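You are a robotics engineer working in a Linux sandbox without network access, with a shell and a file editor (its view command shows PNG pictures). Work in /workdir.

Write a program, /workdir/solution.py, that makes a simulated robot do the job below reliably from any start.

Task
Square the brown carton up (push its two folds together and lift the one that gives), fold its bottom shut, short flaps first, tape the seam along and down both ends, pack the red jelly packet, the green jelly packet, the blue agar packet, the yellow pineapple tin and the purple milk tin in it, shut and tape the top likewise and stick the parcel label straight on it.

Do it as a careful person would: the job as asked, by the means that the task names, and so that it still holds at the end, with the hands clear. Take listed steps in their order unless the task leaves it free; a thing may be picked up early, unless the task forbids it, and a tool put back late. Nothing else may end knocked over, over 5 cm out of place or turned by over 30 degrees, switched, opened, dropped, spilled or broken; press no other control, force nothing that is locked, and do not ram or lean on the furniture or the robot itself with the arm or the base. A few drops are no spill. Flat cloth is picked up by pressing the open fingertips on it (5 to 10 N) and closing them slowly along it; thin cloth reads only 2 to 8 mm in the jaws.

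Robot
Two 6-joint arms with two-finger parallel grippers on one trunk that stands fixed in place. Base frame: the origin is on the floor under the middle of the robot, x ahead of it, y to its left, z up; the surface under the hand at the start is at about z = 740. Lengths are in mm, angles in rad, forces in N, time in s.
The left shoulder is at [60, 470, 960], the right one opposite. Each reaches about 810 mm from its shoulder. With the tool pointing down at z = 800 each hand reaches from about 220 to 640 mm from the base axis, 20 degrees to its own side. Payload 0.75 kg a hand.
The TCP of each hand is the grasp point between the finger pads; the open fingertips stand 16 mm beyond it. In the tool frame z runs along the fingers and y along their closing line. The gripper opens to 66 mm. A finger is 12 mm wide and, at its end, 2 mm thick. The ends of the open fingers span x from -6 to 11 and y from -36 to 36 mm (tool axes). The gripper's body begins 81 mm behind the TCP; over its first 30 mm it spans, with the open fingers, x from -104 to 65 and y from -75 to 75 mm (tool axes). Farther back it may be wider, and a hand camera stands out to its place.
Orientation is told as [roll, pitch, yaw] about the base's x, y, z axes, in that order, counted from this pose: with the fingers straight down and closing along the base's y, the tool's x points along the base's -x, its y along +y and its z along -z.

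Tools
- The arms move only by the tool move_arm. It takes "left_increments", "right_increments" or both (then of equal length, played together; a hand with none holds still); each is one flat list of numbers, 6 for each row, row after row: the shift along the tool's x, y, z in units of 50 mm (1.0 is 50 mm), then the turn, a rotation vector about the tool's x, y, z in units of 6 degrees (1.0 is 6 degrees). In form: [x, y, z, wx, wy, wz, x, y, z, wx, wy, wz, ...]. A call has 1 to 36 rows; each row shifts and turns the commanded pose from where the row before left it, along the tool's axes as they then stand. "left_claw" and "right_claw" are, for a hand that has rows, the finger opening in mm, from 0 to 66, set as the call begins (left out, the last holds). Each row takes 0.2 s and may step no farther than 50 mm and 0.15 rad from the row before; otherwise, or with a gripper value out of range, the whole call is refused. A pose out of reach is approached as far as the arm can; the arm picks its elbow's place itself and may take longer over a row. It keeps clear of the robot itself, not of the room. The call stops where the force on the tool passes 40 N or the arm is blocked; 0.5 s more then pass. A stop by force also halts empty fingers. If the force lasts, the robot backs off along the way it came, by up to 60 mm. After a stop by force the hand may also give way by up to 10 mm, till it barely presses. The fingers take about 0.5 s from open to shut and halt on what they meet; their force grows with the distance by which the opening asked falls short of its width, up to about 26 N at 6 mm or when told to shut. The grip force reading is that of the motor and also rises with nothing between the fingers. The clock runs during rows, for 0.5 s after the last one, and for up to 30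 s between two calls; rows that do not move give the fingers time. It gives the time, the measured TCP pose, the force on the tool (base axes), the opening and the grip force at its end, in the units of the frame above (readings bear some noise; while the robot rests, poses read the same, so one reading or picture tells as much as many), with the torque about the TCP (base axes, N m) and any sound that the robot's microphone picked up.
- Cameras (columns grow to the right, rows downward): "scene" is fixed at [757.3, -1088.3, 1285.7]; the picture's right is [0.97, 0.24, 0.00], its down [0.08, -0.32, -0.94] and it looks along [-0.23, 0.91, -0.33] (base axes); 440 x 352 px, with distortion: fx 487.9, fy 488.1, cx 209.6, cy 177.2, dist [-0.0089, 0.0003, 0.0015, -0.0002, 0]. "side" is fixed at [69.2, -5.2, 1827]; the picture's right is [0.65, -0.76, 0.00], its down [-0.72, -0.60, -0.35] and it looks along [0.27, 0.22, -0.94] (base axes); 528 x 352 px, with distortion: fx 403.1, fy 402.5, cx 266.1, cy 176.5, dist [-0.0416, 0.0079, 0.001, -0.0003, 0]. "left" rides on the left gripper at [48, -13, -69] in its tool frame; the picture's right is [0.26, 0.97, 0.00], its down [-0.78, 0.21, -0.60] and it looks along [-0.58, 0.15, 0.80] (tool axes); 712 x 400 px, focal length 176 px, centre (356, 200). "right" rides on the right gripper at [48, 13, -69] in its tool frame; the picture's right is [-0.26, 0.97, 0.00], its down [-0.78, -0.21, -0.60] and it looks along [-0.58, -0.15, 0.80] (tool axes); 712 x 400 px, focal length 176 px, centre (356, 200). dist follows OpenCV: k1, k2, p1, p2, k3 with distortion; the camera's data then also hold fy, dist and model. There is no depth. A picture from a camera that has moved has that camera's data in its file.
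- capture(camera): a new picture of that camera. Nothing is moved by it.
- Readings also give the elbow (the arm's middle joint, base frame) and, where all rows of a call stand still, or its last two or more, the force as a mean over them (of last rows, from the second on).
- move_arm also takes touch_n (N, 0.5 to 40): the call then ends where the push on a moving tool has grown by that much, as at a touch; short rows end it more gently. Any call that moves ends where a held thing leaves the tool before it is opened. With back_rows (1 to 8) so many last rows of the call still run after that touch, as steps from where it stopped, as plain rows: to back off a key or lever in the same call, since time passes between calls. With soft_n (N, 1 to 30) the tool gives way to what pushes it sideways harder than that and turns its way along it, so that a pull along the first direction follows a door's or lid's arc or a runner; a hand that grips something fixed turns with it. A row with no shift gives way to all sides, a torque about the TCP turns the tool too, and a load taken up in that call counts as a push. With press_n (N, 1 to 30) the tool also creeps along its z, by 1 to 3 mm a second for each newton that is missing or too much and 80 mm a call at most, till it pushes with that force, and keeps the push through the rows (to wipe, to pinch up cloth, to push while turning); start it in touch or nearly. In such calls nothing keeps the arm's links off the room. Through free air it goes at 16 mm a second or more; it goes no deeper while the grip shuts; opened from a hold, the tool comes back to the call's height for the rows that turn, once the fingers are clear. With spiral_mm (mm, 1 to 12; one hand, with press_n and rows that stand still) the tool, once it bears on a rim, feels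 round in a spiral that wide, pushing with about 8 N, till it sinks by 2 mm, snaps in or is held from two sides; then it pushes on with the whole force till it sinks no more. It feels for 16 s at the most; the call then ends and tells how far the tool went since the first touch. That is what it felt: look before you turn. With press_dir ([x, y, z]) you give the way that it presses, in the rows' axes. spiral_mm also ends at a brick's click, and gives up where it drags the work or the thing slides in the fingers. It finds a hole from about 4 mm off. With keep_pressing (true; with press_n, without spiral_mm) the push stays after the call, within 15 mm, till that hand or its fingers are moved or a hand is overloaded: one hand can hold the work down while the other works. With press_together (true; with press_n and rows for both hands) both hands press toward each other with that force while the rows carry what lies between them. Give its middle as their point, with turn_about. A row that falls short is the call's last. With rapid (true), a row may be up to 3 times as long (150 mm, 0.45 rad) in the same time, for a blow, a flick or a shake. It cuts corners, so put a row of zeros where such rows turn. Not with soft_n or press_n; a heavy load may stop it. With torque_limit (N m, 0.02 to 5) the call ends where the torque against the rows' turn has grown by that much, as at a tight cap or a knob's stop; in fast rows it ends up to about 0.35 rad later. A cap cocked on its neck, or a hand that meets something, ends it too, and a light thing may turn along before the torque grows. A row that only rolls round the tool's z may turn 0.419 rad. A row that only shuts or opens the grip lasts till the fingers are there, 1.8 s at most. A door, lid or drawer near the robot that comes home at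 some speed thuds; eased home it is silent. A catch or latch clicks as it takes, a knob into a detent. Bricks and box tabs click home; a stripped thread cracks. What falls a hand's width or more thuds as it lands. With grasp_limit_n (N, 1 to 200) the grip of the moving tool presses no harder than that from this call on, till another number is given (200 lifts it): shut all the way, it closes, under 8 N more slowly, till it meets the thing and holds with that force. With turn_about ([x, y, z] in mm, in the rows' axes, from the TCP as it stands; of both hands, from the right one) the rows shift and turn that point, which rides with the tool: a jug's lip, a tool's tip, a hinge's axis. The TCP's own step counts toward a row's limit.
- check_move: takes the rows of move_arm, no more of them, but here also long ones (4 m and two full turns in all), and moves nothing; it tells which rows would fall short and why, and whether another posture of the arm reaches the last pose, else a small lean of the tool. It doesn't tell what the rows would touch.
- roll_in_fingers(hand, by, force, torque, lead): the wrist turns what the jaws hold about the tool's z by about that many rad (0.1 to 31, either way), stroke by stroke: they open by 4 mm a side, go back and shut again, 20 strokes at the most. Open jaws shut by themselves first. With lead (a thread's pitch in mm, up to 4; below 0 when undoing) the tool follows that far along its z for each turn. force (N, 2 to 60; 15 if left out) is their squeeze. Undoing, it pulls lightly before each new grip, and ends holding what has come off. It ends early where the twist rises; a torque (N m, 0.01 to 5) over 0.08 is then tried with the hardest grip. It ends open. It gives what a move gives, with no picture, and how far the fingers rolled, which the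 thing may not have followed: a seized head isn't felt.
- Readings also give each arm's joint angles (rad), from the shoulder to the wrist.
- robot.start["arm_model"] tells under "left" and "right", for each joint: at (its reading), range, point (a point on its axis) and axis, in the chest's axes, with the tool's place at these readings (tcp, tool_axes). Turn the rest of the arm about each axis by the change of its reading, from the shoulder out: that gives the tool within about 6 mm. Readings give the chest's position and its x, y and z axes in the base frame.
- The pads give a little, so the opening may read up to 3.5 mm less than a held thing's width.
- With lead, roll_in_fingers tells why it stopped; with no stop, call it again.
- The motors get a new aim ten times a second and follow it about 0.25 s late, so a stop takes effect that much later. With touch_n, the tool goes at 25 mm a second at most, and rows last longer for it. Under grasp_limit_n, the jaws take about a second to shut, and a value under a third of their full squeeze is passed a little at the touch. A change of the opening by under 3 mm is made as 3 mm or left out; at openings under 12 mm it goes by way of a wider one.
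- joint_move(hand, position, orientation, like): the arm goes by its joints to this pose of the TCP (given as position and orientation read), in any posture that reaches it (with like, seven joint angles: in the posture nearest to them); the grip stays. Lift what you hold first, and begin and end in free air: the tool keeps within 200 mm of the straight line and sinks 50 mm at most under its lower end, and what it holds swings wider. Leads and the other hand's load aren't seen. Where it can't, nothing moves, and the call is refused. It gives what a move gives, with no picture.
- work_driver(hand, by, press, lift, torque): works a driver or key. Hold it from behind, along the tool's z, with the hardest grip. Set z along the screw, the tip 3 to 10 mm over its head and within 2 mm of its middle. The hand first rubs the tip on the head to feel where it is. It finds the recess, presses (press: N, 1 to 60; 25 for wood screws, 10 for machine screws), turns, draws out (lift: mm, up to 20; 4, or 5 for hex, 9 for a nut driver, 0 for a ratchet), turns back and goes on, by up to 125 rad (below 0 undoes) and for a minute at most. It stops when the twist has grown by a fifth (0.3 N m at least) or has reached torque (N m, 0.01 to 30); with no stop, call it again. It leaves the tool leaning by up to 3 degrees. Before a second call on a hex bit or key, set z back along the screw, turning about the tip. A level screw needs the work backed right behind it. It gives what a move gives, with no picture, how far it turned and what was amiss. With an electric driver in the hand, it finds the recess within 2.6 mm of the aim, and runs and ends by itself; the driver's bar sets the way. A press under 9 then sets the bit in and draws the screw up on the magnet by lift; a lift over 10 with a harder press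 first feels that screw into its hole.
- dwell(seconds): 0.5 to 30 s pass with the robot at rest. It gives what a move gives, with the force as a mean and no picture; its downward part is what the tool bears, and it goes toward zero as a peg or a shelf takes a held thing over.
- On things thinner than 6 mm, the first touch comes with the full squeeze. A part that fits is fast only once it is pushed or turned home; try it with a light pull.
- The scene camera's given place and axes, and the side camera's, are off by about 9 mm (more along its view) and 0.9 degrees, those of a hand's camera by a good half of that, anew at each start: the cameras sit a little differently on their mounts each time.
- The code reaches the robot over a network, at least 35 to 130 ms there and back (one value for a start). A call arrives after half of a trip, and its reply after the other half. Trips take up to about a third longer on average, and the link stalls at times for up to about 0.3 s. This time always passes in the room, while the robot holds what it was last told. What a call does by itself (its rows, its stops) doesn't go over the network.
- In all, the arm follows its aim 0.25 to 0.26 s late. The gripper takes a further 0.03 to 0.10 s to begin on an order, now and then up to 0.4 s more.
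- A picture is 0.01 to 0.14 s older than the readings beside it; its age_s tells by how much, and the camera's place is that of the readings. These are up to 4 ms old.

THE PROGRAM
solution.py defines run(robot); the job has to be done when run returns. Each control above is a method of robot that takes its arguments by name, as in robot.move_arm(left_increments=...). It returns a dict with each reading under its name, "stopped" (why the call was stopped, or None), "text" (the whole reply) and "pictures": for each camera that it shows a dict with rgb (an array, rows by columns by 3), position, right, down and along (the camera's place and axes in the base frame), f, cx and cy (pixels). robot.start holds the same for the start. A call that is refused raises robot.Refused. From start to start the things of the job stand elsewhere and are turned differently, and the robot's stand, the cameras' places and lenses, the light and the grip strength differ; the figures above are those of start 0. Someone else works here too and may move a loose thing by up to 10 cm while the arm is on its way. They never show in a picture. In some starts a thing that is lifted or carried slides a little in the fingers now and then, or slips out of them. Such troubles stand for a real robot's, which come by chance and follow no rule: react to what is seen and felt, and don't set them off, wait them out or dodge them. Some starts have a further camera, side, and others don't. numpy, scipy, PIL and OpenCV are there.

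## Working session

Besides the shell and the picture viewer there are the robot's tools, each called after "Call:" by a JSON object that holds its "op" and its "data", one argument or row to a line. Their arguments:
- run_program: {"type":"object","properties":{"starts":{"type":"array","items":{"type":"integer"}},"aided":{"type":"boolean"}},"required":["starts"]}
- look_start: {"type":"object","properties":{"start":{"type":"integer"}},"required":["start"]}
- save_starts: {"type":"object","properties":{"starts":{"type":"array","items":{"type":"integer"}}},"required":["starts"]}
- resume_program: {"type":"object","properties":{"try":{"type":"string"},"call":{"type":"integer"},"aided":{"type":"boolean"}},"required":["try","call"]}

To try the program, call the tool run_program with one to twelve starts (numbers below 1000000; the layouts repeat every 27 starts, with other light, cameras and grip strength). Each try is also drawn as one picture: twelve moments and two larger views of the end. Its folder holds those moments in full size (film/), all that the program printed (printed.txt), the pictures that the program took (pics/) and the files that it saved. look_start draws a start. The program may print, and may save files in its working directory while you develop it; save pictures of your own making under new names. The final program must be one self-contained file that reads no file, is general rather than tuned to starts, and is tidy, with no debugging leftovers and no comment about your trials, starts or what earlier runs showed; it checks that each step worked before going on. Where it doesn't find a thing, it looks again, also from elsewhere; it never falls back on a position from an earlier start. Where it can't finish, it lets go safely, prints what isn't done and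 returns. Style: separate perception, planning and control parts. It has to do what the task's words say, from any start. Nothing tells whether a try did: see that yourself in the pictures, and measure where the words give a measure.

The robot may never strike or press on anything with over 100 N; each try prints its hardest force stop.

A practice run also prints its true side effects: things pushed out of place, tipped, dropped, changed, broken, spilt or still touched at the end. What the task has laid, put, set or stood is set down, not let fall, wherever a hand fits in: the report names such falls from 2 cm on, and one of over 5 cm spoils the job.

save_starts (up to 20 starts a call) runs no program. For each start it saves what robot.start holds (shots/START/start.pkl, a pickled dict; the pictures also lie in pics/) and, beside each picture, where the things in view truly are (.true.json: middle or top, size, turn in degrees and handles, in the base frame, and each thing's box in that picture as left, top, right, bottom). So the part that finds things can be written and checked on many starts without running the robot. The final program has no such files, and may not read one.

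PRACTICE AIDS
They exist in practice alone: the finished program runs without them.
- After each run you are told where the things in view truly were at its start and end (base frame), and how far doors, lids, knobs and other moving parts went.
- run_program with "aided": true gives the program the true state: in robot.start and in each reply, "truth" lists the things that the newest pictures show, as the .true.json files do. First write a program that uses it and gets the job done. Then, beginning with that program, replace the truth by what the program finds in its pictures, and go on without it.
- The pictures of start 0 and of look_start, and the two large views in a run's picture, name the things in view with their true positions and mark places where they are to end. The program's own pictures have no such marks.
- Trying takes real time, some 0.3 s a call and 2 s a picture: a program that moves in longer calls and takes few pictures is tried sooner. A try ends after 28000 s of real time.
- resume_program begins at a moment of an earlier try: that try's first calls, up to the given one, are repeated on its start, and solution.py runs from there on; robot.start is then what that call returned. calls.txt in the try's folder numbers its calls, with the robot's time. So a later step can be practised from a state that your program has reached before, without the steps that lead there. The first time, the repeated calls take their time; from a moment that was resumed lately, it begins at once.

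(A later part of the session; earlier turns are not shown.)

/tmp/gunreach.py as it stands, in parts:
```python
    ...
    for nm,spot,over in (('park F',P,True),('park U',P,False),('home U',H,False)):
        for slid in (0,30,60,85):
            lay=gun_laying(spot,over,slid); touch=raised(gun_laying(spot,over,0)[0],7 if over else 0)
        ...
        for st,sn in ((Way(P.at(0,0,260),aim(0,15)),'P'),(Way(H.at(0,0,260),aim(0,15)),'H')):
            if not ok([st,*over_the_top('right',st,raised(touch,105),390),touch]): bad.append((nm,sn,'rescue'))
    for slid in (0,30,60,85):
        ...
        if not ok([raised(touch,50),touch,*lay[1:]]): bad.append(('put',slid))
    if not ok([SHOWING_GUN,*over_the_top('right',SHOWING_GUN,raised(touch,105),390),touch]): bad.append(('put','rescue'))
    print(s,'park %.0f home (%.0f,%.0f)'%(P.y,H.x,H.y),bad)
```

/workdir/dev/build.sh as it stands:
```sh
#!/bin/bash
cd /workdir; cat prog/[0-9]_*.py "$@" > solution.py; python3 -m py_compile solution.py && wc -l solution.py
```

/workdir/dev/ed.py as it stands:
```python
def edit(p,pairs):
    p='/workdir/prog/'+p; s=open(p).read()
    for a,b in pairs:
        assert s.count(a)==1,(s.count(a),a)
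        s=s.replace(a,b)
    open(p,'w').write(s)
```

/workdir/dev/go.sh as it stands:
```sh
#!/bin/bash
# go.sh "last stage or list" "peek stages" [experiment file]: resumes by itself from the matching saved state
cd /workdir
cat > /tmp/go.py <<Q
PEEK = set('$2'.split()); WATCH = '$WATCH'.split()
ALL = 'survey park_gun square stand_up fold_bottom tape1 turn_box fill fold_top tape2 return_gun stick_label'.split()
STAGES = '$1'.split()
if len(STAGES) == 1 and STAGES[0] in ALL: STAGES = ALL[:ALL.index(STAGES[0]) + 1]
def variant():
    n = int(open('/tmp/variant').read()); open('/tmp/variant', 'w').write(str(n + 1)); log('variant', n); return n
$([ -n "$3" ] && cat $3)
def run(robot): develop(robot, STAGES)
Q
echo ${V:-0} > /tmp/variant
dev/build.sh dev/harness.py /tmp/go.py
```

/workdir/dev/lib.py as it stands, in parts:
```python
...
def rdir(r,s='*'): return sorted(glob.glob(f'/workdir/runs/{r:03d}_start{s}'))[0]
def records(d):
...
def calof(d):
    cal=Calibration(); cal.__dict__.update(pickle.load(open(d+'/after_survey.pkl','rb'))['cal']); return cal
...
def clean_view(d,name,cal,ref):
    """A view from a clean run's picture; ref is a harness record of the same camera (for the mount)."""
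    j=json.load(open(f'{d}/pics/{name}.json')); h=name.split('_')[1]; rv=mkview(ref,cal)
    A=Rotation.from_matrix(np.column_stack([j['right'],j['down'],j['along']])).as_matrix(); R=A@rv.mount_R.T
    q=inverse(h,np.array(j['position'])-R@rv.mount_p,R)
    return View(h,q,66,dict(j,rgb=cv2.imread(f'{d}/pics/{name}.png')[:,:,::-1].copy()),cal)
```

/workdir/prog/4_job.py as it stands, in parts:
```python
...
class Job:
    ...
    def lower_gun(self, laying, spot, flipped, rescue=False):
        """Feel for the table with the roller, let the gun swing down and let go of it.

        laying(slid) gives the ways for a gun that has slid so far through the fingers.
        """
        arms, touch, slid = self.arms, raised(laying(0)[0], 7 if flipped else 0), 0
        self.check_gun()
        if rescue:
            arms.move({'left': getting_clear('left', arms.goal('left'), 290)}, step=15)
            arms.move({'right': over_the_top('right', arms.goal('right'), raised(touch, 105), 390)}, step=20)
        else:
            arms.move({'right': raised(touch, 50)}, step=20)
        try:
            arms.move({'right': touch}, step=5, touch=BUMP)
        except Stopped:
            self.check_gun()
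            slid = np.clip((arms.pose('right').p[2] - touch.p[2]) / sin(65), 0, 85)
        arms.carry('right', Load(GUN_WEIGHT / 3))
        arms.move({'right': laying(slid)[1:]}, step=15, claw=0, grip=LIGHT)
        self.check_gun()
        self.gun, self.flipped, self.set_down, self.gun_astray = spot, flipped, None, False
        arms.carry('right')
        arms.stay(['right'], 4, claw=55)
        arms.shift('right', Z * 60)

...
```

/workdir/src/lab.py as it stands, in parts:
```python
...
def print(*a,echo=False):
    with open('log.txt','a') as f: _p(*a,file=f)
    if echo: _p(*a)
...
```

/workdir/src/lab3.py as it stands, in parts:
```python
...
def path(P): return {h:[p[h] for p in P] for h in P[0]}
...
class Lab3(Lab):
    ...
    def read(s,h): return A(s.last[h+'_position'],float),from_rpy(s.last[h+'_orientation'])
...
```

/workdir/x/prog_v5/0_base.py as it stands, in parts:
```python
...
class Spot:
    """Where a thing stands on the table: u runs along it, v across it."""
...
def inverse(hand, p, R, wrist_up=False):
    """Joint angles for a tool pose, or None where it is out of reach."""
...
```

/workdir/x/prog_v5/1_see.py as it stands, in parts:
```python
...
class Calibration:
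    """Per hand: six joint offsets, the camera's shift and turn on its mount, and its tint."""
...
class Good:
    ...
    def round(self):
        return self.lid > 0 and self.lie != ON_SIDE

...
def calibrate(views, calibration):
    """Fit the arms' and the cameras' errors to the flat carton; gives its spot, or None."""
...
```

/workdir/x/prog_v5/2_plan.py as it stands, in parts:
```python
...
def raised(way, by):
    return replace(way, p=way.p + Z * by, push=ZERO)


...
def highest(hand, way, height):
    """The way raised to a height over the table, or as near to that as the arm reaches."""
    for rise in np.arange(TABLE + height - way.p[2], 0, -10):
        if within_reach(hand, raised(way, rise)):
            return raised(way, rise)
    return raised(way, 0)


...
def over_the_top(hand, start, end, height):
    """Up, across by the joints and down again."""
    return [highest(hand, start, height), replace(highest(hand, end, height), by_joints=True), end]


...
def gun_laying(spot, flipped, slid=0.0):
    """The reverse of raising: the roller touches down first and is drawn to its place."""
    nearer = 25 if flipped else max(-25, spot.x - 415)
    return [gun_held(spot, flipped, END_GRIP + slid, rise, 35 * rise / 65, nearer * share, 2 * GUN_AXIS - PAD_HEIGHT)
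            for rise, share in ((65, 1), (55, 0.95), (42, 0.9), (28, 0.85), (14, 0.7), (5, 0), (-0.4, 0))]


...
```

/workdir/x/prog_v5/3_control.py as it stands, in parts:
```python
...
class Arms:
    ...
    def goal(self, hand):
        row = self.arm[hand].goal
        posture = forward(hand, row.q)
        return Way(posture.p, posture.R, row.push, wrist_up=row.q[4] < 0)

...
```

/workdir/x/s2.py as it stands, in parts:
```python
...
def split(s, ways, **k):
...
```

```bash
cd /workdir && cat > /tmp/gunreach2.py <<'Q'
import sys
src=open('/workdir/dev/dry.py').read().split("if __name__=='__main__':")[0]
exec(src)
for y in (-430,-530,-636):
    P=Spot(485,y,0)
    for over in (True,False):
        touch=raised(gun_laying(P,over,0)[0],7 if over else 0)
        out=[]
        for up in (0,50,70,90,105,130):
            w=raised(touch,up); q=inverse('right',w.p,w.R); out.append(None if q is None else round(q[2],2))
        print(y,over,np.round(touch.p),out)
        for slid in (30,60,85):
            print('    ',slid,[None if (q:=inverse('right',w.p,w.R)) is None else round(q[2],2) for w in gun_laying(P,over,slid)])
Q
python3 /tmp/gunreach2.py
```

```text
-430 True [ 384. -430.  989.] [np.float64(1.5), np.float64(1.38), np.float64(1.32), None, None, None]
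     30 [np.float64(1.39), np.float64(1.25), np.float64(1.12), np.float64(1.06), np.float64(1.09), np.float64(1.03), np.float64(1.09)]
     60 [np.float64(1.25), np.float64(1.07), np.float64(0.89), np.float64(0.8), np.float64(0.82), np.float64(0.73), np.float64(0.82)]
     85 [None, None, np.float64(0.6), None, None, None, None]
-430 False [ 491. -430.  982.] [np.float64(2.03), np.float64(1.91), np.float64(1.86), np.float64(1.8), np.float64(1.75), np.float64(1.67)]
     30 [np.float64(2.01), np.float64(2.11), np.float64(2.25), np.float64(2.38), np.float64(2.44), np.float64(2.28), np.float64(2.27)]
     60 [np.float64(1.98), np.float64(2.1), np.float64(2.27), np.float64(2.43), np.float64(2.53), np.float64(2.39), np.float64(2.38)]
     85 [np.float64(1.95), np.float64(2.09), np.float64(2.27), np.float64(2.47), np.float64(2.6), np.float64(2.48), np.float64(2.47)]
-530 True [ 384. -530.  989.] [np.float64(1.49), np.float64(1.37), np.float64(1.31), None, None, None]
     30 [np.float64(1.38), np.float64(1.24), np.float64(1.11), np.float64(1.05), np.float64(1.07), np.float64(1.01), np.float64(1.08)]
     60 [np.float64(1.24), np.float64(1.05), np.float64(0.87), np.float64(0.78), np.float64(0.8), np.float64(0.71), np.float64(0.81)]
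     85 [None, None, np.float64(0.57), None, None, None, None]
-530 False [ 491. -530.  982.] [np.float64(2.02), np.float64(1.9), np.float64(1.85), np.float64(1.79), np.float64(1.74), np.float64(1.66)]
     30 [np.float64(2.0), np.float64(2.1), np.float64(2.23), np.float64(2.36), np.float64(2.43), np.float64(2.27), np.float64(2.26)]
     60 [np.float64(1.97), np.float64(2.09), np.float64(2.25), np.float64(2.42), np.float64(2.51), np.float64(2.38), np.float64(2.37)]
     85 [np.float64(1.94), np.float64(2.08), np.float64(2.26), np.float64(2.45), np.float64(2.58), np.float64(2.46), np.float64(2.46)]
-636 True [ 384. -636.  989.] [np.float64(1.35), np.float64(1.22), np.float64(1.16), None, None, None]
     30 [np.float64(1.24), np.float64(1.08), np.float64(0.93), np.float64(0.86), np.float64(0.89), np.float64(0.81), np.float64(0.89)]
     60 [np.float64(1.08), np.float64(0.87), np.float64(0.62), np.float64(0.45), np.float64(0.5), None, np.float64(0.51)]
     85 [None, None, None, None, None, None, None]
-636 False [ 491. -636.  982.] [np.float64(1.88), np.float64(1.77), np.float64(1.72), np.float64(1.66), np.float64(1.61), np.float64(1.53)]
     30 [np.float64(1.87), np.float64(1.96), np.float64(2.09), np.float64(2.21), np.float64(2.27), np.float64(2.13), np.float64(2.11)]
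     60 [np.float64(1.84), np.float64(1.96), np.float64(2.11), np.float64(2.26), np.float64(2.35), np.float64(2.22), np.float64(2.22)]
     85 [np.float64(1.81), np.float64(1.94), np.float64(2.12), np.float64(2.29), np.float64(2.41), np.float64(2.3), np.float64(2.3)]
```

```bash
cd /workdir && python3 - <<'Q'
import sys; sys.path.insert(0,'/workdir/dev')
from ed import edit
edit('4_job.py',[("over_the_top('right', arms.goal('right'), raised(touch, 105), 390)}, step=20)","over_the_top('right', arms.goal('right'), highest('right', touch, 345), 390)}, step=20)")])
Q
sed -i "s/over_the_top('right',st,raised(touch,105),390)/over_the_top('right',st,highest('right',touch,345),390)/; s/over_the_top('right',SHOWING_GUN,raised(touch,105),390)/over_the_top('right',SHOWING_GUN,highest('right',touch,345),390)/; s/for slid in (0,30,60,85):\$/for slid in (0,30,45):/" /tmp/gunreach.py; python3 /tmp/gunreach.py | awk '{print $NF}' | sort | uniq -c; awk 'length>120' prog/*.py; grep -n "GUN_END" prog/1_see.py | head -3; cat dev/ed.py; ls x
```

```text
     27 []
256:GUN_END, GUN_AXIS, HUB, ROLLER = 153.0, 29.0, (39, 27), vec(144, -33, -5)
def edit(p,pairs):
    p='/workdir/prog/'+p; s=open(p).read()
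    for a,b in pairs:
        assert s.count(a)==1,(s.count(a),a)
        s=s.replace(a,b)
    open(p,'w').write(s)
bridge.py
chk.py
drop.py
dryfall.py
e.py
e_short.py
fallen.py
final_v1.py
final_v2.py
final_v4.py
final_v5.py
foldfail.py
foldfail2.py
foldmid.py
mem.py
pitch.py
probe.py
prog_v1b
prog_v2
prog_v3
prog_v4
prog_v5
s1.py
s2.py
t1.py
t2.py
t3.py
t4.py
t5.py
tapev.py
tip.py
tumble.py
tumble2.py
```

```bash
cd /workdir && ls runs/154_start1049 && dev/calls.sh runs/154_start1049 1,3; cat dev/calls.sh; grep -n "def seam_is_taped" -A48 prog/1_see.py
```

```text
calls.txt
film
film.png
pics
printed.txt
solution.py
1 1.2 J;2 3.1 J;3 4.5 m;
#!/bin/bash
cut -d' ' -f1,2,4 $1/calls.txt | sed -n $2p | sed 's/move_arm/m/; s/capture/c/; s/joint_move/J/; s/dwell/d/' | tr '\n' ';'; echo
778:def seam_is_taped(views, spot, top):
779-    """Whether tape lies on both long flaps, all along the seam."""
780-    def patch(u, vs):
781-        return [spot.at(u + du, v, top) for du in range(-15, 16, 5) for v in vs]
782-    return all(stands_out(views, patch(u, (side * 6, side * 10)), patch(u, (side * 46, side * 54)), Z)
783-               for u in (-80, -40, 0, 40, 80) for side in (-1, 1))
784-
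785-
786-def ends_are_taped(views, spot, top):
787-    def patch(end, vs):
788-        return [spot.at(end * HALF_LENGTH, v, top - under) for under in range(14, 29, 2) for v in vs]
789-    return all(stands_out(views, patch(end, (-10, 0, 10)), patch(end, (-54, -44, 44, 54)), end * spot.U)
790-               for end in (-1, 1))
```

```bash
cd /workdir && cat x/tapev.py; WATCH="gun" V=0 dev/go.sh tape1 ""
```

```text
_n = variant()
_ofe = on_first_end
DF = [0, 2, -1.5][_n % 3]
def on_first_end(grip, number):
    a, b = _ofe(grip, 0); log('   grip', grip, a[1][4] + DF)
    return [s[:4] + (s[4] + DF * (s[4] > 0), s[5]) for s in a], [s[:4] + (s[4] + DF, s[5]) for s in b]
_rep = Job.repeat
Job.repeat = lambda s, failure, act, done, tries=TRIES: _rep(s, failure, act, done, 1 if 'tape does' in failure else tries)
2712 solution.py
```

Call:
{"op": "run_program", "data": {
  "starts": [1049],
  "aided": true
}}

```text
start 1049: the program ran to its end; ended at 358 s after 154 calls; force stops 0; side effects: none; picture: runs/157_start1049/film.png
truly, at the start (base frame, mm): brown carton middle [428.0, 70.0, 742.0], turned -86.0 degrees; red jelly packet middle [303.0, 331.0, 755.0], turned -79.0 degrees; brown carton inside top [388.0, 67.0, 818.0], turned -86.0 degrees; green jelly packet middle [401.0, 318.0, 755.0], turned -86.0 degrees; blue agar packet middle [438.0, 423.0, 752.0], turned -76.0 degrees; yellow pineapple tin middle [339.0, 431.0, 758.0], turned -76.0 degrees; purple milk tin middle [405.0, -395.0, 757.0], turned -80.0 degrees; parcel label middle [567.0, 344.0, 815.0], turned -89.0 degrees; brown carton back bottom flap middle [354.0, -86.0, 751.0], turned to 0.0 degrees (shut 90.0, open 0.0); brown carton back wall middle [438.0,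 -80.0, 751.0], turned to 178.0 degrees (shut 90.0, open 0.0); brown carton front bottom flap middle [344.0, 64.0, 742.0], turned to 0.0 degrees (shut 90.0, open 0.0); brown carton left bottom flap middle [346.0, 94.0, 748.0], turned to 0.0 degrees (shut 90.0, open 0.0); brown carton left wall middle [425.0, 100.0, 748.0], turned to 2.0 degrees (shut 90.0, open 0.0); brown carton back top flap middle [522.0, -74.0, 751.0], turned to 0.0 degrees (shut 90.0, open 0.0); label feeder middle [593.0, 345.0, 777.0], turned -89.0 degrees; brown carton front top flap middle [511.0, 75.0, 742.0], turned to 0.0 degrees (shut 90.0, open 0.0)
truly, at the end (base frame, mm): brown carton middle [339.0, -50.0, 861.0], turned -47.0 degrees; red jelly packet middle [303.0, 331.0, 755.0], turned -79.0 degrees; brown carton inside top [395.0, 2.0, 901.0], turned -47.0 degrees; green jelly packet middle [401.0, 318.0, 755.0], turned -86.0 degrees; blue agar packet middle [438.0, 423.0, 752.0], turned -76.0 degrees; yellow pineapple tin middle [339.0, 431.0, 758.0], turned -76.0 degrees; purple milk tin middle [405.0, -395.0, 757.0], turned -80.0 degrees; parcel label middle [567.0, 344.0, 815.0], turned -89.0 degrees; brown carton left bottom flap middle [350.0, 49.0, 899.0], turned to 96.9 degrees (shut 90.0, open 0.0); brown carton right bottom flap middle [446.0, -50.0, 899.0], turned to 95.8 degrees (shut 90.0, open 0.0); brown carton left wall middle [325.0, 78.0, 861.0], turned to 87.5 degrees (shut 90.0, open 0.0); brown carton right wall middle [470.0, -79.0, 861.0], turned to 87.5 degrees (shut 90.0, open 0.0); brown carton front bottom flap middle [367.0, -24.0, 907.0], turned to 90.5 degrees (shut 90.0, open 0.0); brown carton back bottom flap middle [428.0, 24.0, 907.0], turned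 to 90.5 degrees (shut 90.0, open 0.0); brown carton left top flap middle [325.0, 78.0, 782.0], turned to 0.0 degrees (shut 90.0, open 0.0); brown carton back wall middle [456.0, 49.0, 861.0], turned to 92.5 degrees (shut 90.0, open 0.0)
truly, parts that move: brown carton back bottom flap turns from 90 (shut) to 0 (open) degrees: 0 at the start, -1.5 to 90.5 on the way, 90.5 at the end; brown carton back wall turns from 90 (shut) to 0 (open) degrees: 178 at the start, 45 to 178 on the way, 92.5 at the end; brown carton front bottom flap turns from 90 (shut) to 0 (open) degrees: 0 at the start, -1.5 to 90.5 on the way, 90.5 at the end; brown carton left bottom flap turns from 90 (shut) to 0 (open) degrees: 0 at the start, -0.8 to 172 on the way, 96.9 at the end; brown carton left wall turns from 90 (shut) to 0 (open) degrees: 2 at the start, 2 to 135 on the way, 87.5 at the end; brown carton back top flap turns from 90 (shut) to 0 (open) degrees: 0 at the start, -0.2 to 1 on the way, 0.2 at the end; brown carton front top flap turns from 90 (shut) to 0 (open) degrees: 0 at the start, -0.8 to 1.5 on the way, 1.1 at the end; brown carton left top flap turns from 90 (shut) to 0 (open) degrees: 0 at the start, 0 to 0 on the way, 0 at the end
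survey 36; park_gun 54; square 79; stand_up 95; fold_bottom 111; tape1 154;
```

```bash
cd /workdir && diff <(cut -d' ' -f1,2,4 runs/154_start1049/calls.txt | head -160) <(cut -d' ' -f1,2,4 runs/157_start1049/calls.txt | head -160) | head -20; wc -l runs/154_start1049/calls.txt; cat runs/154_start1049/printed.txt | head; grep -A100 "DONE fold_bottom" runs/157_start1049/log.txt | cut -c1-150; head -3 runs/154_start1049/calls.txt
```

```text
7c7
< 7 7.3 capture
---
> 7 7.2 capture
12,15c12,15
< 12 13.7 move_arm
< 13 13.8 capture
< 14 13.9 capture
< 15 18.4 move_arm
---
> 12 13.6 move_arm
> 13 13.7 capture
> 14 13.8 capture
> 15 18.3 move_arm
17c17
< 17 18.6 capture
---
> 17 18.5 capture
21,23c21,23
< 21 26.3 move_arm
413 runs/154_start1049/calls.txt
Could not tape the bottom: the tape does not hold.
Not done: tape the bottom; turn the box over; pack the goods; fold the top shut; tape the top; put the tape gun back; stick the label on.
DONE fold_bottom 111 [339.0, -52.0, 861.0] y-47 t90 sh 87 b:51,96,52,96 t:0,-0,0,0
#112 tape1 r [557 -521 855] e[-1 1 -4] F[0 0 3] g66/0  
   fit gun None
   fit gun [ 463 -521    0] m0.76 n50 s0.8
#114 tape1 r [534 -519 813] e[-3 2 -5] F[8 -1 -2] g52/0  
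#115 tape1 r [523 -518 773] e[0 4 0] F[11 0 -4] g52/0  
#116 tape1 r [522 -519 773] e[-1 2 0] F[3 -1 0] g22/10  
#117 tape1 r [453 -521 912] e[-1 -1 -5] F[10 -1 -4] g22/11  
#118 tape1 r [453 -521 912] e[-1 0 -4] F[9 -1 -4] g22/32  
#119 tape1 r [391 -523 945] e[1 -3 -6] F[8 -2 -3] g22/32  
#120 tape1 r [398 -243 1019] e[-1 -1 4] F[-7 -1 -5] g22/33  
#121 tape1 l [362 -25 1079] e[2 -2 4] F[-6 6 -1] g66/0  
   fit gun [52 40 36] m0.79 n85 s0.9
#123 tape1 l [360 118 1077] e[3 -2 2] F[7 -6 2] g66/0  
   fit card [396   2 -46  88  51  87  51  82] m0.97 n259 s0.8
#125 tape1 l [412 -13 1008] e[-2 0 0] F[-7 8 -3] g66/0  
#126 tape1 l [422 -10 925] e[0 -2 3] F[-6 4 20] g66/0  
#127 tape1 r [279 124 1062] e[0 -4 13] F[-2 -12 -7] g22/32  
#128 tape1 r [297 108 1058] e[16 -12 11] F[-5 -3 -5] g23/33  
#129 tape1 r [307 100 1105] e[19 -12 5] F[-3 10 -10] g24/33 rip 
#130 tape1 r [336 68 1143] e[4 -4 6] F[6 14 0] g22/32  
#131 tape1 r [334 64 1129] e[2 -8 8] F[2 4 11] g22/32 rip 
#132 tape1 r [349 49 1129] e[3 -9 9] F[3 9 12] g22/33 rip 
#133 tape1 l [472 97 1009] e[1 -1 0] F[11 -5 -1] g66/0  
#135 tape1 r [550 -162 1077] e[ 6 -11 -6] F[-8 -2 0] g23/33 rip 
#136 tape1 l [369 37 936] e[0 -1 1] F[2 -1 3] g66/0  
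#137 tape1 l [368 37 926] e[-1 -1 4] F[0 1 27] g66/0  
#139 tape1 r [600 -215 956] e[2 -6 1] F[6 -7 2] g22/33 rip 
#140 tape1 r [539 -149 1040] e[1 -4 6] F[13 -1 -3] g23/33  
#141 tape1 r [482 -235 1146] e[1 -5 0] F[11 2 -2] g22/33 snap 
#142 tape1 l [370 36 981] e[1 -2 1] F[0 -2 -5] g66/0  
#143 tape1 r [389 -527 1016] e[1 -2 0] F[7 -2 -3] g22/33  
#144 tape1 r [414 -528 1007] e[1 -3 -2] F[-6 2 -6] g22/33  
#145 tape1 r [414 -527 958] e[2 -2 0] F[0 0 -1] g22/32  
#146 tape1 r [544 -523 770] e[-1 2 -3] F[-9 1 4] g22/14  
#147 tape1 r [546 -523 770] e[1 2 -3] F[-6 0 2] g55/0  
#148 tape1 r [545 -523 831] e[0 2 -2] F[1 0 -5] g55/0  
#149 tape1 l [360 117 1027] e[2 -2 0] F[1 0 -5] g66/0 | r [359 -117 1031] e[1 -2 4] F[7 5 1] g66/0  
   fit taped card [397   3 -47  87  87  87  87  83] m0.94 n291 s0.5
#152 tape1 l [287 170 1014] e[1 -2 -2] F[5 -5 2] g66/0 | r [452 -177 1020] e[0 -2 4] F[-7 -2 -3] g66/0  
DONE tape1 154 [339.0, -50.0, 861.0] y-47 t90 sh 88 b:90,96,90,97 t:1,-0,0,0
1 1.2 s joint_move
2 3.1 s joint_move
3 4.5 s move_arm
```

```bash
cd /workdir && dev/calls.sh runs/154_start1049 108,175; echo; dev/calls.sh runs/157_start1049 108,154; cat x/probe.py; ls runs/154_start1049/pics | tr '\n' ' ' | cut -c1-1800
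```

```text
108 239.4 m;109 239.5 c;110 239.7 c;111 245.6 m;112 245.7 c;113 248.5 m;114 250.5 m;115 254.9 m;116 258.0 m;117 259.2 m;118 260.8 m;119 266.2 m;120 268.2 m;121 268.4 c;122 270.4 m;123 270.5 c;124 272.6 m;125 279.6 m;126 285.5 m;127 287.9 m;128 290.5 m;129 294.1 m;130 295.9 m;131 297.1 m;132 301.4 m;133 309.2 m;134 311.2 m;135 314.2 m;136 315.7 m;137 323.5 m;138 325.3 m;139 330.8 m;140 334.4 m;141 336.2 m;142 340.4 m;143 342.2 m;144 345.2 m;145 349.5 m;146 350.9 m;147 352.1 m;148 356.3 m;149 356.4 c;150 356.5 c;151 358.5 m;152 358.6 c;153 358.7 c;154 360.6 m;155 360.7 c;156 360.8 c;157 364.8 m;158 364.9 c;159 367.6 m;160 369.6 m;161 374.6 m;162 377.6 m;163 378.8 m;164 380.5 m;165 385.7 m;166 387.9 m;167 388.0 c;168 390.1 m;169 390.2 c;170 392.3 m;171 399.3 m;172 405.4 m;173 407.8 m;174 410.4 m;175 414.0 m;

108 236.7 m;109 239.1 m;110 239.2 c;111 239.3 c;112 245.1 m;113 245.2 c;114 247.8 m;115 250.0 m;116 254.9 m;117 258.1 m;118 259.4 m;119 261.0 m;120 266.0 m;121 268.0 m;122 268.1 c;123 270.1 m;124 270.3 c;125 272.3 m;126 279.4 m;127 285.4 m;128 287.8 m;129 290.2 m;130 293.9 m;131 295.7 m;132 296.9 m;133 301.1 m;134 309.1 m;135 311.1 m;136 314.2 m;137 315.6 m;138 323.4 m;139 325.0 m;140 330.5 m;141 334.1 m;142 335.9 m;143 339.9 m;144 341.7 m;145 344.8 m;146 349.1 m;147 350.5 m;148 351.7 m;149 355.9 m;150 356.0 c;151 356.1 c;152 358.2 m;153 358.3 c;154 358.4 c;
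def run(robot):
    s = robot.start
    print({k: s[k] for k in s if any(w in k for w in ('right_position', 'right_orientation', 'right_force', 'right_finger', 'stopped', 'time', 'heard'))})
    for cam in ('scene', 'right'):
        r = robot.capture(camera=cam)
        print(cam, [{k: v for k, v in t.items() if k not in ('box', 'size')} for t in r.get('truth', []) if 'gun' in t['name']])
000_left.json 000_left.png 000_right.json 000_right.png 000_scene.json 000_scene.png 000_side.json 000_side.png 004_left.json 004_left.png 005_right.json 005_right.png 008_left.json 008_left.png 009_right.json 009_right.png 011_left.json 011_left.png 012_right.json 012_right.png 015_left.json 015_left.png 016_right.json 016_right.png 018_left.json 018_left.png 019_right.json 019_right.png 022_left.json 022_left.png 023_right.json 023_right.png 025_left.json 025_left.png 026_right.json 026_right.png 029_left.json 029_left.png 030_right.json 030_right.png 032_left.json 032_left.png 033_right.json 033_right.png 036_left.json 036_left.png 037_right.json 037_right.png 040_left.json 040_left.png 041_right.json 041_right.png 045_right.json 045_right.png 062_right.json 062_right.png 066_left.json 066_left.png 067_right.json 067_right.png 075_left.json 075_left.png 076_right.json 076_right.png 095_left.json 095_left.png 096_right.json 096_right.png 114_left.json 114_left.png 115_right.json 115_right.png 124_left.json 124_left.png 125_right.json 125_right.png 134_left.json 134_left.png 135_right.json 135_right.png 137_right.json 137_right.png 148_left.json 148_left.png 150_left.json 150_left.png 180_left.json 180_left.png 181_right.json 181_right.png 183_left.json 183_left.png 184_right.json 184_right.png 187_left.json 187_left.png 188_right.json 188_right.png 190_right.json 190_right.png 200_left.json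 200_left.png 202_left.json 202_left.png 231_left.json 231_left.png 232_right.json 232_right.png 235_left.json 235_left.png 236_right.json 236_right.png 238_left.json 238_left.png 239_right.json 239_right.png 241_right.json 241_right.png 251_left.json 251_left.png 253_left.json 253_left.png 282_left.json 282_left.png 283_right.json 283_right.png 285_left.json 285_left.png 286_right.
```

```bash
cd /workdir && cat > solution.py <<'Q'
def run(robot):
    s = robot.start
    print({k: s[k] for k in s if any(w in k for w in ('_position', 'right_orientation', '_force', 'right_finger', 'stopped', 'time', 'heard', 'joint'))})
    for cam in ('scene', 'right', 'left', 'side'):
        try: r = robot.capture(camera=cam)
        except Exception as e: continue
        print(cam, [{k: v for k, v in t.items() if k in ('name', 'centre', 'yaw', 'tilt', 'now')} for t in r.get('truth', []) if 'gun' in t['name'] or 'bottom flap' in t['name'] and cam == 'scene'])
Q
```

```text
(no output)
```

Call:
{"op": "resume_program", "data": {
  "try": "154_start1049",
  "call": 132,
  "aided": true
}}

```text
start 1049: the program ran to its end; ended at 302 s after 4 calls; force stops 0; side effects: pc gun is still touched; picture: runs/158_start1049/film.png
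truly, at the start (base frame, mm): brown carton middle [428.0, 70.0, 742.0], turned -86.0 degrees; red jelly packet middle [303.0, 331.0, 755.0], turned -79.0 degrees; brown carton inside top [388.0, 67.0, 818.0], turned -86.0 degrees; green jelly packet middle [401.0, 318.0, 755.0], turned -86.0 degrees; blue agar packet middle [438.0, 423.0, 752.0], turned -76.0 degrees; yellow pineapple tin middle [339.0, 431.0, 758.0], turned -76.0 degrees; purple milk tin middle [405.0, -395.0, 757.0], turned -80.0 degrees; parcel label middle [567.0, 344.0, 815.0], turned -89.0 degrees; brown carton back bottom flap middle [354.0, -86.0, 751.0], turned to 0.0 degrees (shut 90.0, open 0.0); brown carton back wall middle [438.0, -80.0, 751.0], turned to 178.0 degrees (shut 90.0, open 0.0); brown carton front bottom flap middle [344.0, 64.0, 742.0], turned to 0.0 degrees (shut 90.0, open 0.0); brown carton left bottom flap middle [346.0, 94.0, 748.0], turned to 0.0 degrees (shut 90.0, open 0.0); brown carton left wall middle [425.0, 100.0, 748.0], turned to 2.0 degrees (shut 90.0, open 0.0); brown carton back top flap middle [522.0, -74.0, 751.0], turned to 0.0 degrees (shut 90.0, open 0.0); label feeder middle [593.0, 345.0, 777.0], turned -89.0 degrees; brown carton front top flap middle [511.0, 75.0, 742.0], turned to 0.0 degrees (shut 90.0, open 0.0)
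truly, at the end (base frame, mm): brown carton middle [349.0, -48.0, 861.0], turned -47.0 degrees; red jelly packet middle [303.0, 331.0, 755.0], turned -79.0 degrees; brown carton inside top [405.0, 4.0, 901.0], turned -47.0 degrees; green jelly packet middle [401.0, 318.0, 755.0], turned -86.0 degrees; blue agar packet middle [438.0, 423.0, 752.0], turned -76.0 degrees; yellow pineapple tin middle [339.0, 431.0, 758.0], turned -76.0 degrees; purple milk tin middle [405.0, -395.0, 757.0], turned -80.0 degrees; parcel label middle [567.0, 344.0, 815.0], turned -89.0 degrees; red tape gun middle [344.0, 77.0, 1067.0], turned 111.0 degrees; brown carton back bottom flap middle [438.0, 25.0, 907.0], turned to 90.6 degrees (shut 90.0, open 0.0); brown carton back wall middle [466.0, 51.0, 861.0], turned to 92.6 degrees (shut 90.0, open 0.0); brown carton left bottom flap middle [359.0, 51.0, 897.0], turned to 99.8 degrees (shut 90.0, open 0.0); brown carton right bottom flap middle [455.0, -48.0, 897.0], turned to 99.1 degrees (shut 90.0, open 0.0); brown carton front bottom flap middle [377.0, -22.0, 907.0], turned to 90.6 degrees (shut 90.0, open 0.0); brown carton left wall middle [335.0, 80.0, 861.0], turned to 87.4 degrees (shut 90.0, open 0.0); brown carton right wall middle [480.0, -77.0, 861.0], turned to 87.4 degrees (shut 90.0, open 0.0)
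truly, parts that move: brown carton back bottom flap turns from 90 (shut) to 0 (open) degrees: 0 at the start, -1.5 to 90.6 on the way, 90.6 at the end; brown carton back wall turns from 90 (shut) to 0 (open) degrees: 178 at the start, 45 to 178 on the way, 92.6 at the end; brown carton front bottom flap turns from 90 (shut) to 0 (open) degrees: 0 at the start, -1.5 to 90.6 on the way, 90.6 at the end; brown carton left bottom flap turns from 90 (shut) to 0 (open) degrees: 0 at the start, -0.8 to 172 on the way, 99.8 at the end; brown carton left wall turns from 90 (shut) to 0 (open) degrees: 2 at the start, 2 to 135 on the way, 87.4 at the end; brown carton back top flap turns from 90 (shut) to 0 (open) degrees: 0 at the start, 0 to 4.9 on the way, 0.8 at the end; brown carton front top flap turns from 90 (shut) to 0 (open) degrees: 0 at the start, -4.1 to 6.6 on the way, 0.4 at the end; brown carton left top flap turns from 90 (shut) to 0 (open) degrees: 0 at the start, 0 to 0 on the way, 0 at the end
{'stopped': None, 'time': 301.4, 'left_position': [486.1, 100.2, 1022.6], 'left_force': [11.3, -5.6, -1.3], 'left_finger_force': 0.1, 'left_joint angles': [0.422, 0.506, 0.0, 1.29, 1.065, 1.203, -1.613], 'right_position': [360.1, 48.9, 1127.9], 'right_orientation': [0.174, -0.932, 0.634], 'right_force': [-0.1, 4.6, 12.9], 'right_finger_gap': 21.7, 'right_finger_force': 32.4, 'right_joint angles': [1.117, 0.288, 0.0, 1.234, -0.332, 0.723, 0.541], "left joints allow a turn about the tool's z of": [1.396, -4.538]}
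scene [{'name': 'red tape gun', 'centre': [344.0, 77.0, 1067.0], 'yaw': 111.0, 'tilt': 87}, {'name': 'brown carton back bottom flap', 'centre': [438.0, 25.0, 907.0], 'now': 90.6}, {'name': 'brown carton left bottom flap', 'centre': [359.0, 51.0, 897.0], 'now': 99.8}, {'name': 'brown carton front bottom flap', 'centre': [377.0, -22.0, 907.0], 'now': 90.6}]
right [{'name': 'red tape gun', 'centre': [344.0, 77.0, 1067.0], 'yaw': 111.0, 'tilt': 87}]
left [{'name': 'red tape gun', 'centre': [344.0, 77.0, 1067.0], 'yaw': 111.0, 'tilt': 87}]
side [{'name': 'red tape gun', 'centre': [344.0, 77.0, 1067.0], 'yaw': 111.0, 'tilt': 87}]
```

```bash
cd /workdir && ls runs/158_start1049/pics | tail; python3 - <<'Q'
import cv2,glob,numpy as np
d='runs/158_start1049/pics/'
fs=sorted(glob.glob(d+'*.png'))
print(fs)
ims=[]
for f in fs:
    if f.split('/')[-1].startswith('000'): continue
    im=cv2.imread(f); h,w=im.shape[:2]; ims.append(cv2.resize(im,(int(w*500/h),500),interpolation=cv2.INTER_CUBIC))
W=max(ims[0].shape[1]+ims[1].shape[1],ims[2].shape[1]+ims[3].shape[1])
out=np.zeros((1000,W,3),np.uint8)
for k,im in enumerate(ims[:4]):
    x=0 if k%2==0 else ims[k-1].shape[1]; out[(k//2)*500:(k//2+1)*500,x:x+im.shape[1]]=im
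cv2.imwrite('view/a.png',out)
d='runs/154_start1049/pics/'
ims=[cv2.resize(cv2.imread(d+n+'.png')[20:300,180:540],None,fx=2.2,fy=2.2,interpolation=cv2.INTER_CUBIC) for n in ('180_left','181_right','231_left','232_right')]
cv2.imwrite('view/b.png',np.vstack([np.hstack(ims[:2]),np.hstack(ims[2:])]))
Q
```

```text
163_scene.json
163_scene.png
164_right.json
164_right.png
165_left.json
165_left.png
166_side.json
166_side.png
['runs/158_start1049/pics/163_scene.png', 'runs/158_start1049/pics/164_right.png', 'runs/158_start1049/pics/165_left.png', 'runs/158_start1049/pics/166_side.png']
```

View /workdir/view/a.png

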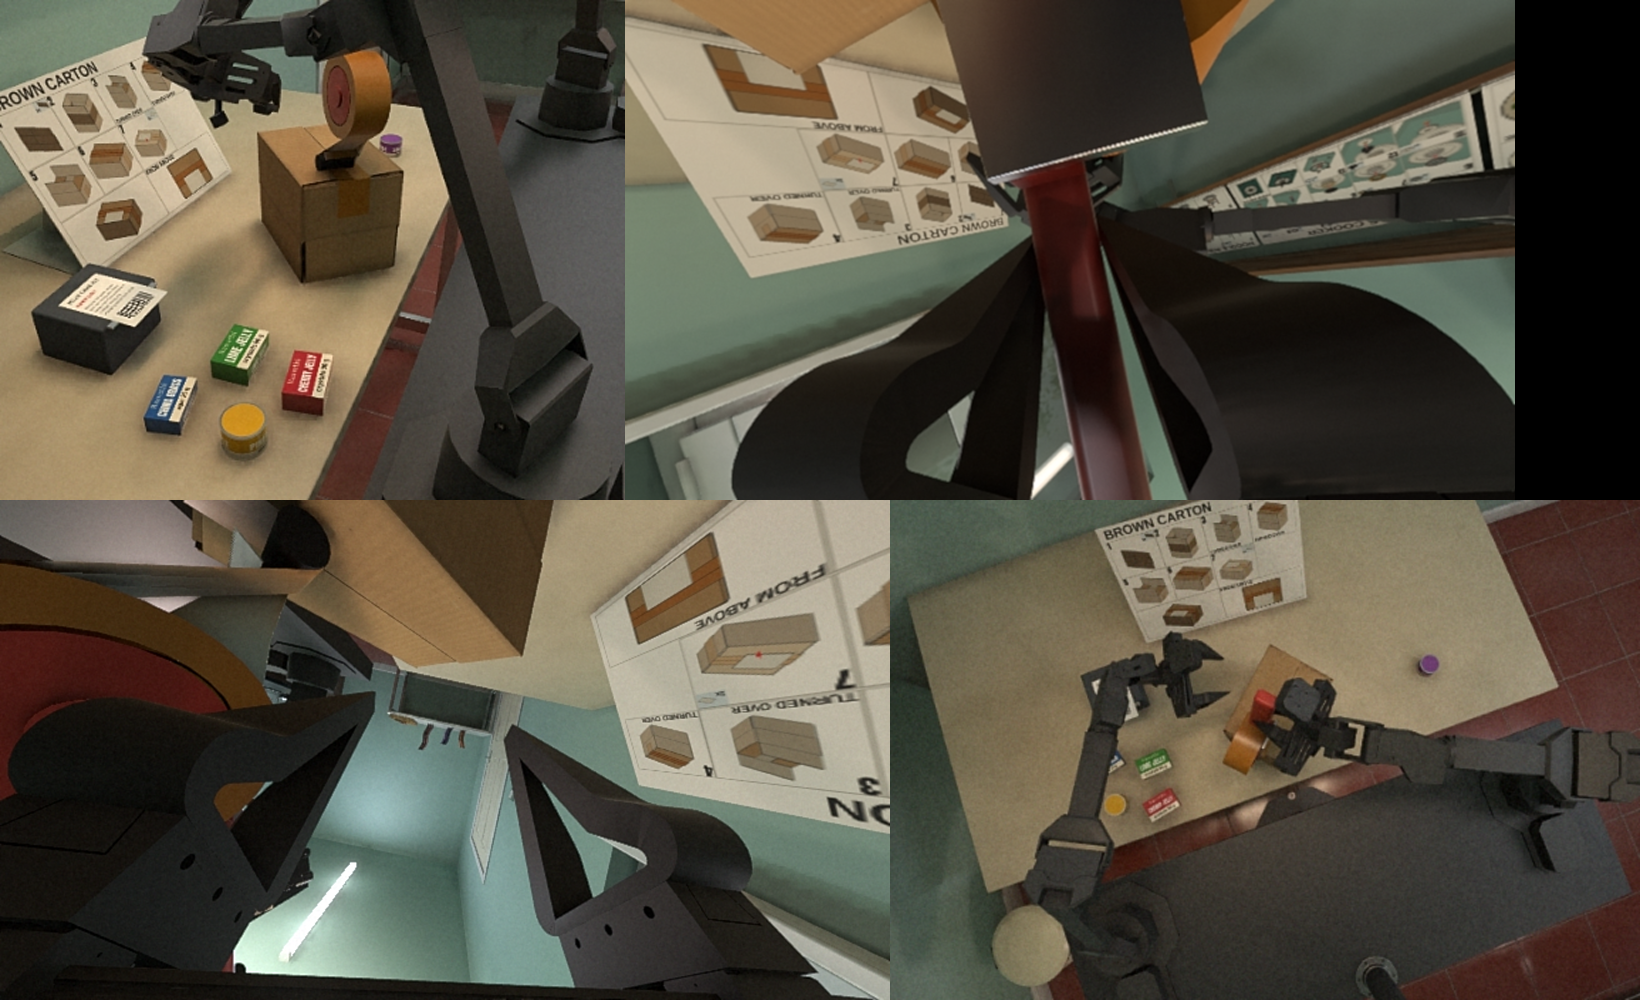

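View /workdir/view/b.png

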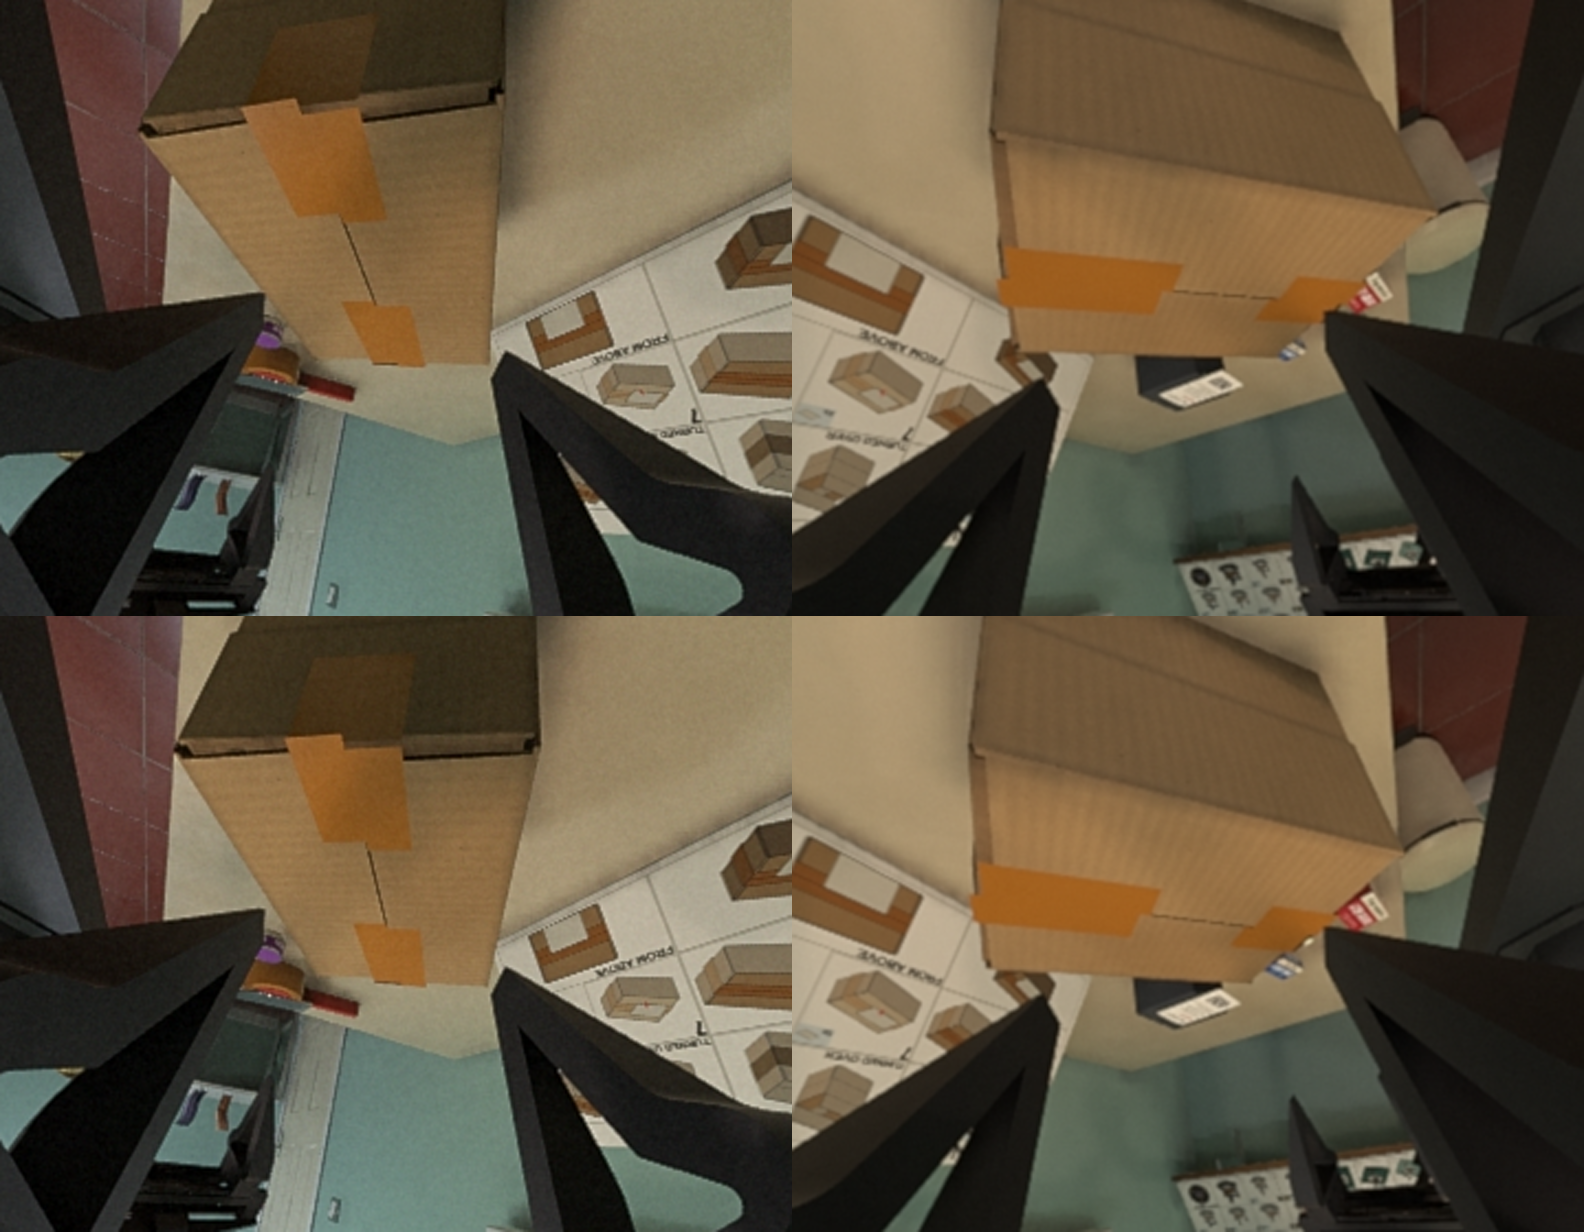

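```bash
cd /workdir && cat > /tmp/recal.py <<'Q'
exec(open('/workdir/dev/lib.py').read())
h=rdir(157); recs=records(h); c157=calof(h)
d='/workdir/runs/154_start1049'
names=sorted(f.split('/')[-1][:-4] for f in glob.glob(d+'/pics/*.png') if not '/000_' in f)[:22]
ref={c:[r for r in recs if r['cam']==c][0] for c in HANDS}
cal=Calibration()
views=[clean_view(d,n,cal,ref[n.split('_')[1]]) for n in names]
print(calibrate(views,cal))
for k in cal.__dict__: print(k); print(cal.__dict__[k]); print(c157.__dict__[k])
pickle.dump(cal.__dict__,open('/workdir/x/cal154_1049.pkl','wb'))
Q
python3 /tmp/recal.py; grep -n "class Calibration" -A32 prog/1_see.py; grep -n "class Hold" -B2 -A50 prog/1_see.py
```

```text
Spot(x=np.float64(426.2450481509612), y=np.float64(73.3421905523828), yaw=np.float64(-85.73614258657182))
values
{'left': array([-0.02,  0.  ,  0.01,  0.06, -0.01, -0.01,  4.32, -0.83, -7.  , -0.  , -0.  , -0.  ]), 'right': array([ 0.01,  0.  ,  0.  , -0.01, -0.02,  0.04,  2.6 , -0.19, 10.18, -0.  , -0.  ,  0.  ])}
{'left': array([-0.02,  0.  ,  0.01,  0.06, -0.01, -0.01,  4.4 , -0.74, -6.93, -0.  , -0.  , -0.  ]), 'right': array([ 0.01,  0.  ,  0.  , -0.01, -0.02,  0.04,  2.79, -0.51, 10.44, -0.  , -0.  ,  0.  ])}
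tint
{'left': array([0.1 , 0.24], dtype=float32), 'right': array([0.14, 0.28], dtype=float32)}
{'left': array([0.1 , 0.24], dtype=float32), 'right': array([0.14, 0.28], dtype=float32)}
light
{'left': 156.8655548095703, 'right': 161.66629028320312}
{'left': 156.77157592773438, 'right': 161.82614135742188}
16:class Calibration:
17-    """Per hand: six joint offsets, the camera's shift and turn on its mount, and its tint."""
18-
19-    def __init__(self):
20-        self.values = {hand: np.zeros(12) for hand in HANDS}
21-        self.tint = {hand: np.zeros(2) for hand in HANDS}
22-        self.light = dict.fromkeys(HANDS, 180.0)
23-
24-    def joints(self, hand):
25-        return self.values[hand][:6]
26-
27-
28-class View:
29-    """One picture of a hand camera, with the joint readings that go with it."""
30-
31-    def __init__(self, hand, q, gap, picture, calibration):
32-        self.hand, self.q, self.calibration = hand, q, calibration
33-        self.rgb = np.asarray(picture['rgb'], np.uint8)
34-        self.f, self.centre = picture['f'], vec(picture['cx'], picture['cy']) - 0.5
35-        read = forward(hand, q)
36-        axes = np.column_stack([picture['right'], picture['down'], picture['along']])
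37-        self.mount_p = read.R.T @ (vec(*picture['position']) - read.p)
38-        self.mount_R = read.R.T @ Rotation.from_matrix(axes).as_matrix()
39-        self.free = np.ones(self.rgb.shape[:2], np.uint8)
40-        for outline in FINGERS_OPEN if gap > 63 else FINGERS_ANY:
41-            cv2.fillPoly(self.free, [np.array(outline, np.int32)], 0)
42-        if hand == 'right':
43-            self.free = self.free[:, ::-1].copy()
44-        self.maps = {}
45-        self.place()
46-
47-    def place(self):
48-        values = self.calibration.values[self.hand]
291-
292-@dataclass(frozen=True)
293:class Hold:
294-    """How the gun lies in the fingers: its angle to them, and its middle in the tool's axes."""
295-    tilt: float
296-    x: float
297-    z: float
298-
299-    @property
300-    def R(self):
301-        return about(Y, self.tilt - 90)
302-
303-    @property
304-    def roller(self):
305-        return vec(self.x, 0, self.z) + self.R @ ROLLER
306-
307-    def model(self, tool):
308-        return gun(tool.R @ self.R, tool.p + tool.R @ vec(self.x, 0, self.z))
309-
310-    def swung(self, angle):
311-        x, _, z = about(Y, angle) @ vec(self.x, 0, self.z)
312-        return Hold(self.tilt + angle, x, z)
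313-
314-
315-USUAL_HOLD = Hold(53.0, 47.0, 40.0)
316-
317-
318-RIGHT_WAY_UP, UPSIDE_DOWN, ON_SIDE, ON_END = range(4)
319-
320-
321-@dataclass(frozen=True)
322-class Good:
323-    """A thing to be packed, with its size as it lies; a tin has the radius of its lid's coloured middle."""
324-    name: str
325-    length: float
326-    width: float
327-    height: float
328-    lid: float = 0.0
329-    lie: int = RIGHT_WAY_UP
330-
331-    @property
332-    def kind(self):
333-        return self.name.split()[0]
334-
335-    @property
336-    def round(self):
337-        return self.lid > 0 and self.lie != ON_SIDE
338-
339-    @property
340-    def striped(self):
341-        return not self.lid and self.lie in (RIGHT_WAY_UP, ON_SIDE)
342-
343-    @property
```

```bash
cd /workdir && sed -n 250,291p prog/1_see.py; python3 - <<'Q'
import cv2,numpy as np
d='runs/158_start1049/pics/'
a=cv2.resize(cv2.imread(d+'163_scene.png')[20:150,170:300],None,fx=6,fy=6,interpolation=cv2.INTER_CUBIC)
b=cv2.resize(cv2.imread(d+'165_left.png')[0:260,0:330],None,fx=3,fy=3,interpolation=cv2.INTER_CUBIC)
cv2.imwrite('view/a.png',np.hstack([a,b]))
Q
```

```text
        model.append((FLAPS[i % 2], wall @ about(X, -90 if middle == SITTING else 180),
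                      start + wall @ vec(0, -BOARD / 2, -hinge)))
    return model


# The tape gun, in its own axes: x along the handle toward the roller, z along the roll's axle.
GUN_END, GUN_AXIS, HUB, ROLLER = 153.0, 29.0, (39, 27), vec(144, -33, -5)
GUN_SWAP = 168.0  # between a flipped and an unflipped gun whose handles lie in the same place
HANDLE = Prism([(10.2, -12), (10.2, 12), (7.5, 15), (-7.5, 15), (-10.2, 12), (-10.2, -12), (-7.5, -15),
                (7.5, -15)], -148.5, -19, 4.0).moved(np.column_stack([Y, Z, X]))
ROLL_RADIUS = 53.0
PLATE = block((-40, 100), (-16, 46), (-29, -26), coloured=False)
GUN_PARTS = [HANDLE, drum(36.5, (25.5, 26), *HUB), drum(ROLL_RADIUS, (-25, 24), *HUB, coloured=False), PLATE]
ROLL_PARTS = [drum(ROLL_RADIUS, (-25, 24), *HUB), PLATE]


def gun(R, p):
    return [(shape, R, p) for shape in GUN_PARTS]


def lying_gun(spot, flipped):
    """The gun with its roller ahead along the spot's u, or turned end over end."""
    return gun(about(Z, spot.yaw) @ about(Y, 180 * flipped), spot.at(height=GUN_AXIS))


@dataclass(frozen=True)
class Lie:
    """A way in which the gun can come to rest: flat, or on the rim of its roll."""
    R: np.ndarray
    flat: bool
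    flipped: bool = False

    def pose(self, x, y, yaw, pitch=0.0):
        """The gun's axes and middle, given where its roll is."""
        R = about(Z, yaw) @ about(Y, pitch) @ self.R
        return R, vec(x, y, TABLE + (GUN_AXIS if self.flat else ROLL_RADIUS)) - R @ vec(*HUB, 0)


LIES = (Lie(np.eye(3), True), Lie(about(Y, 180), True, True),
        *(Lie(about(Y, pitch) @ about(X, -90), False) for pitch in (48.5, -21.6)))
```

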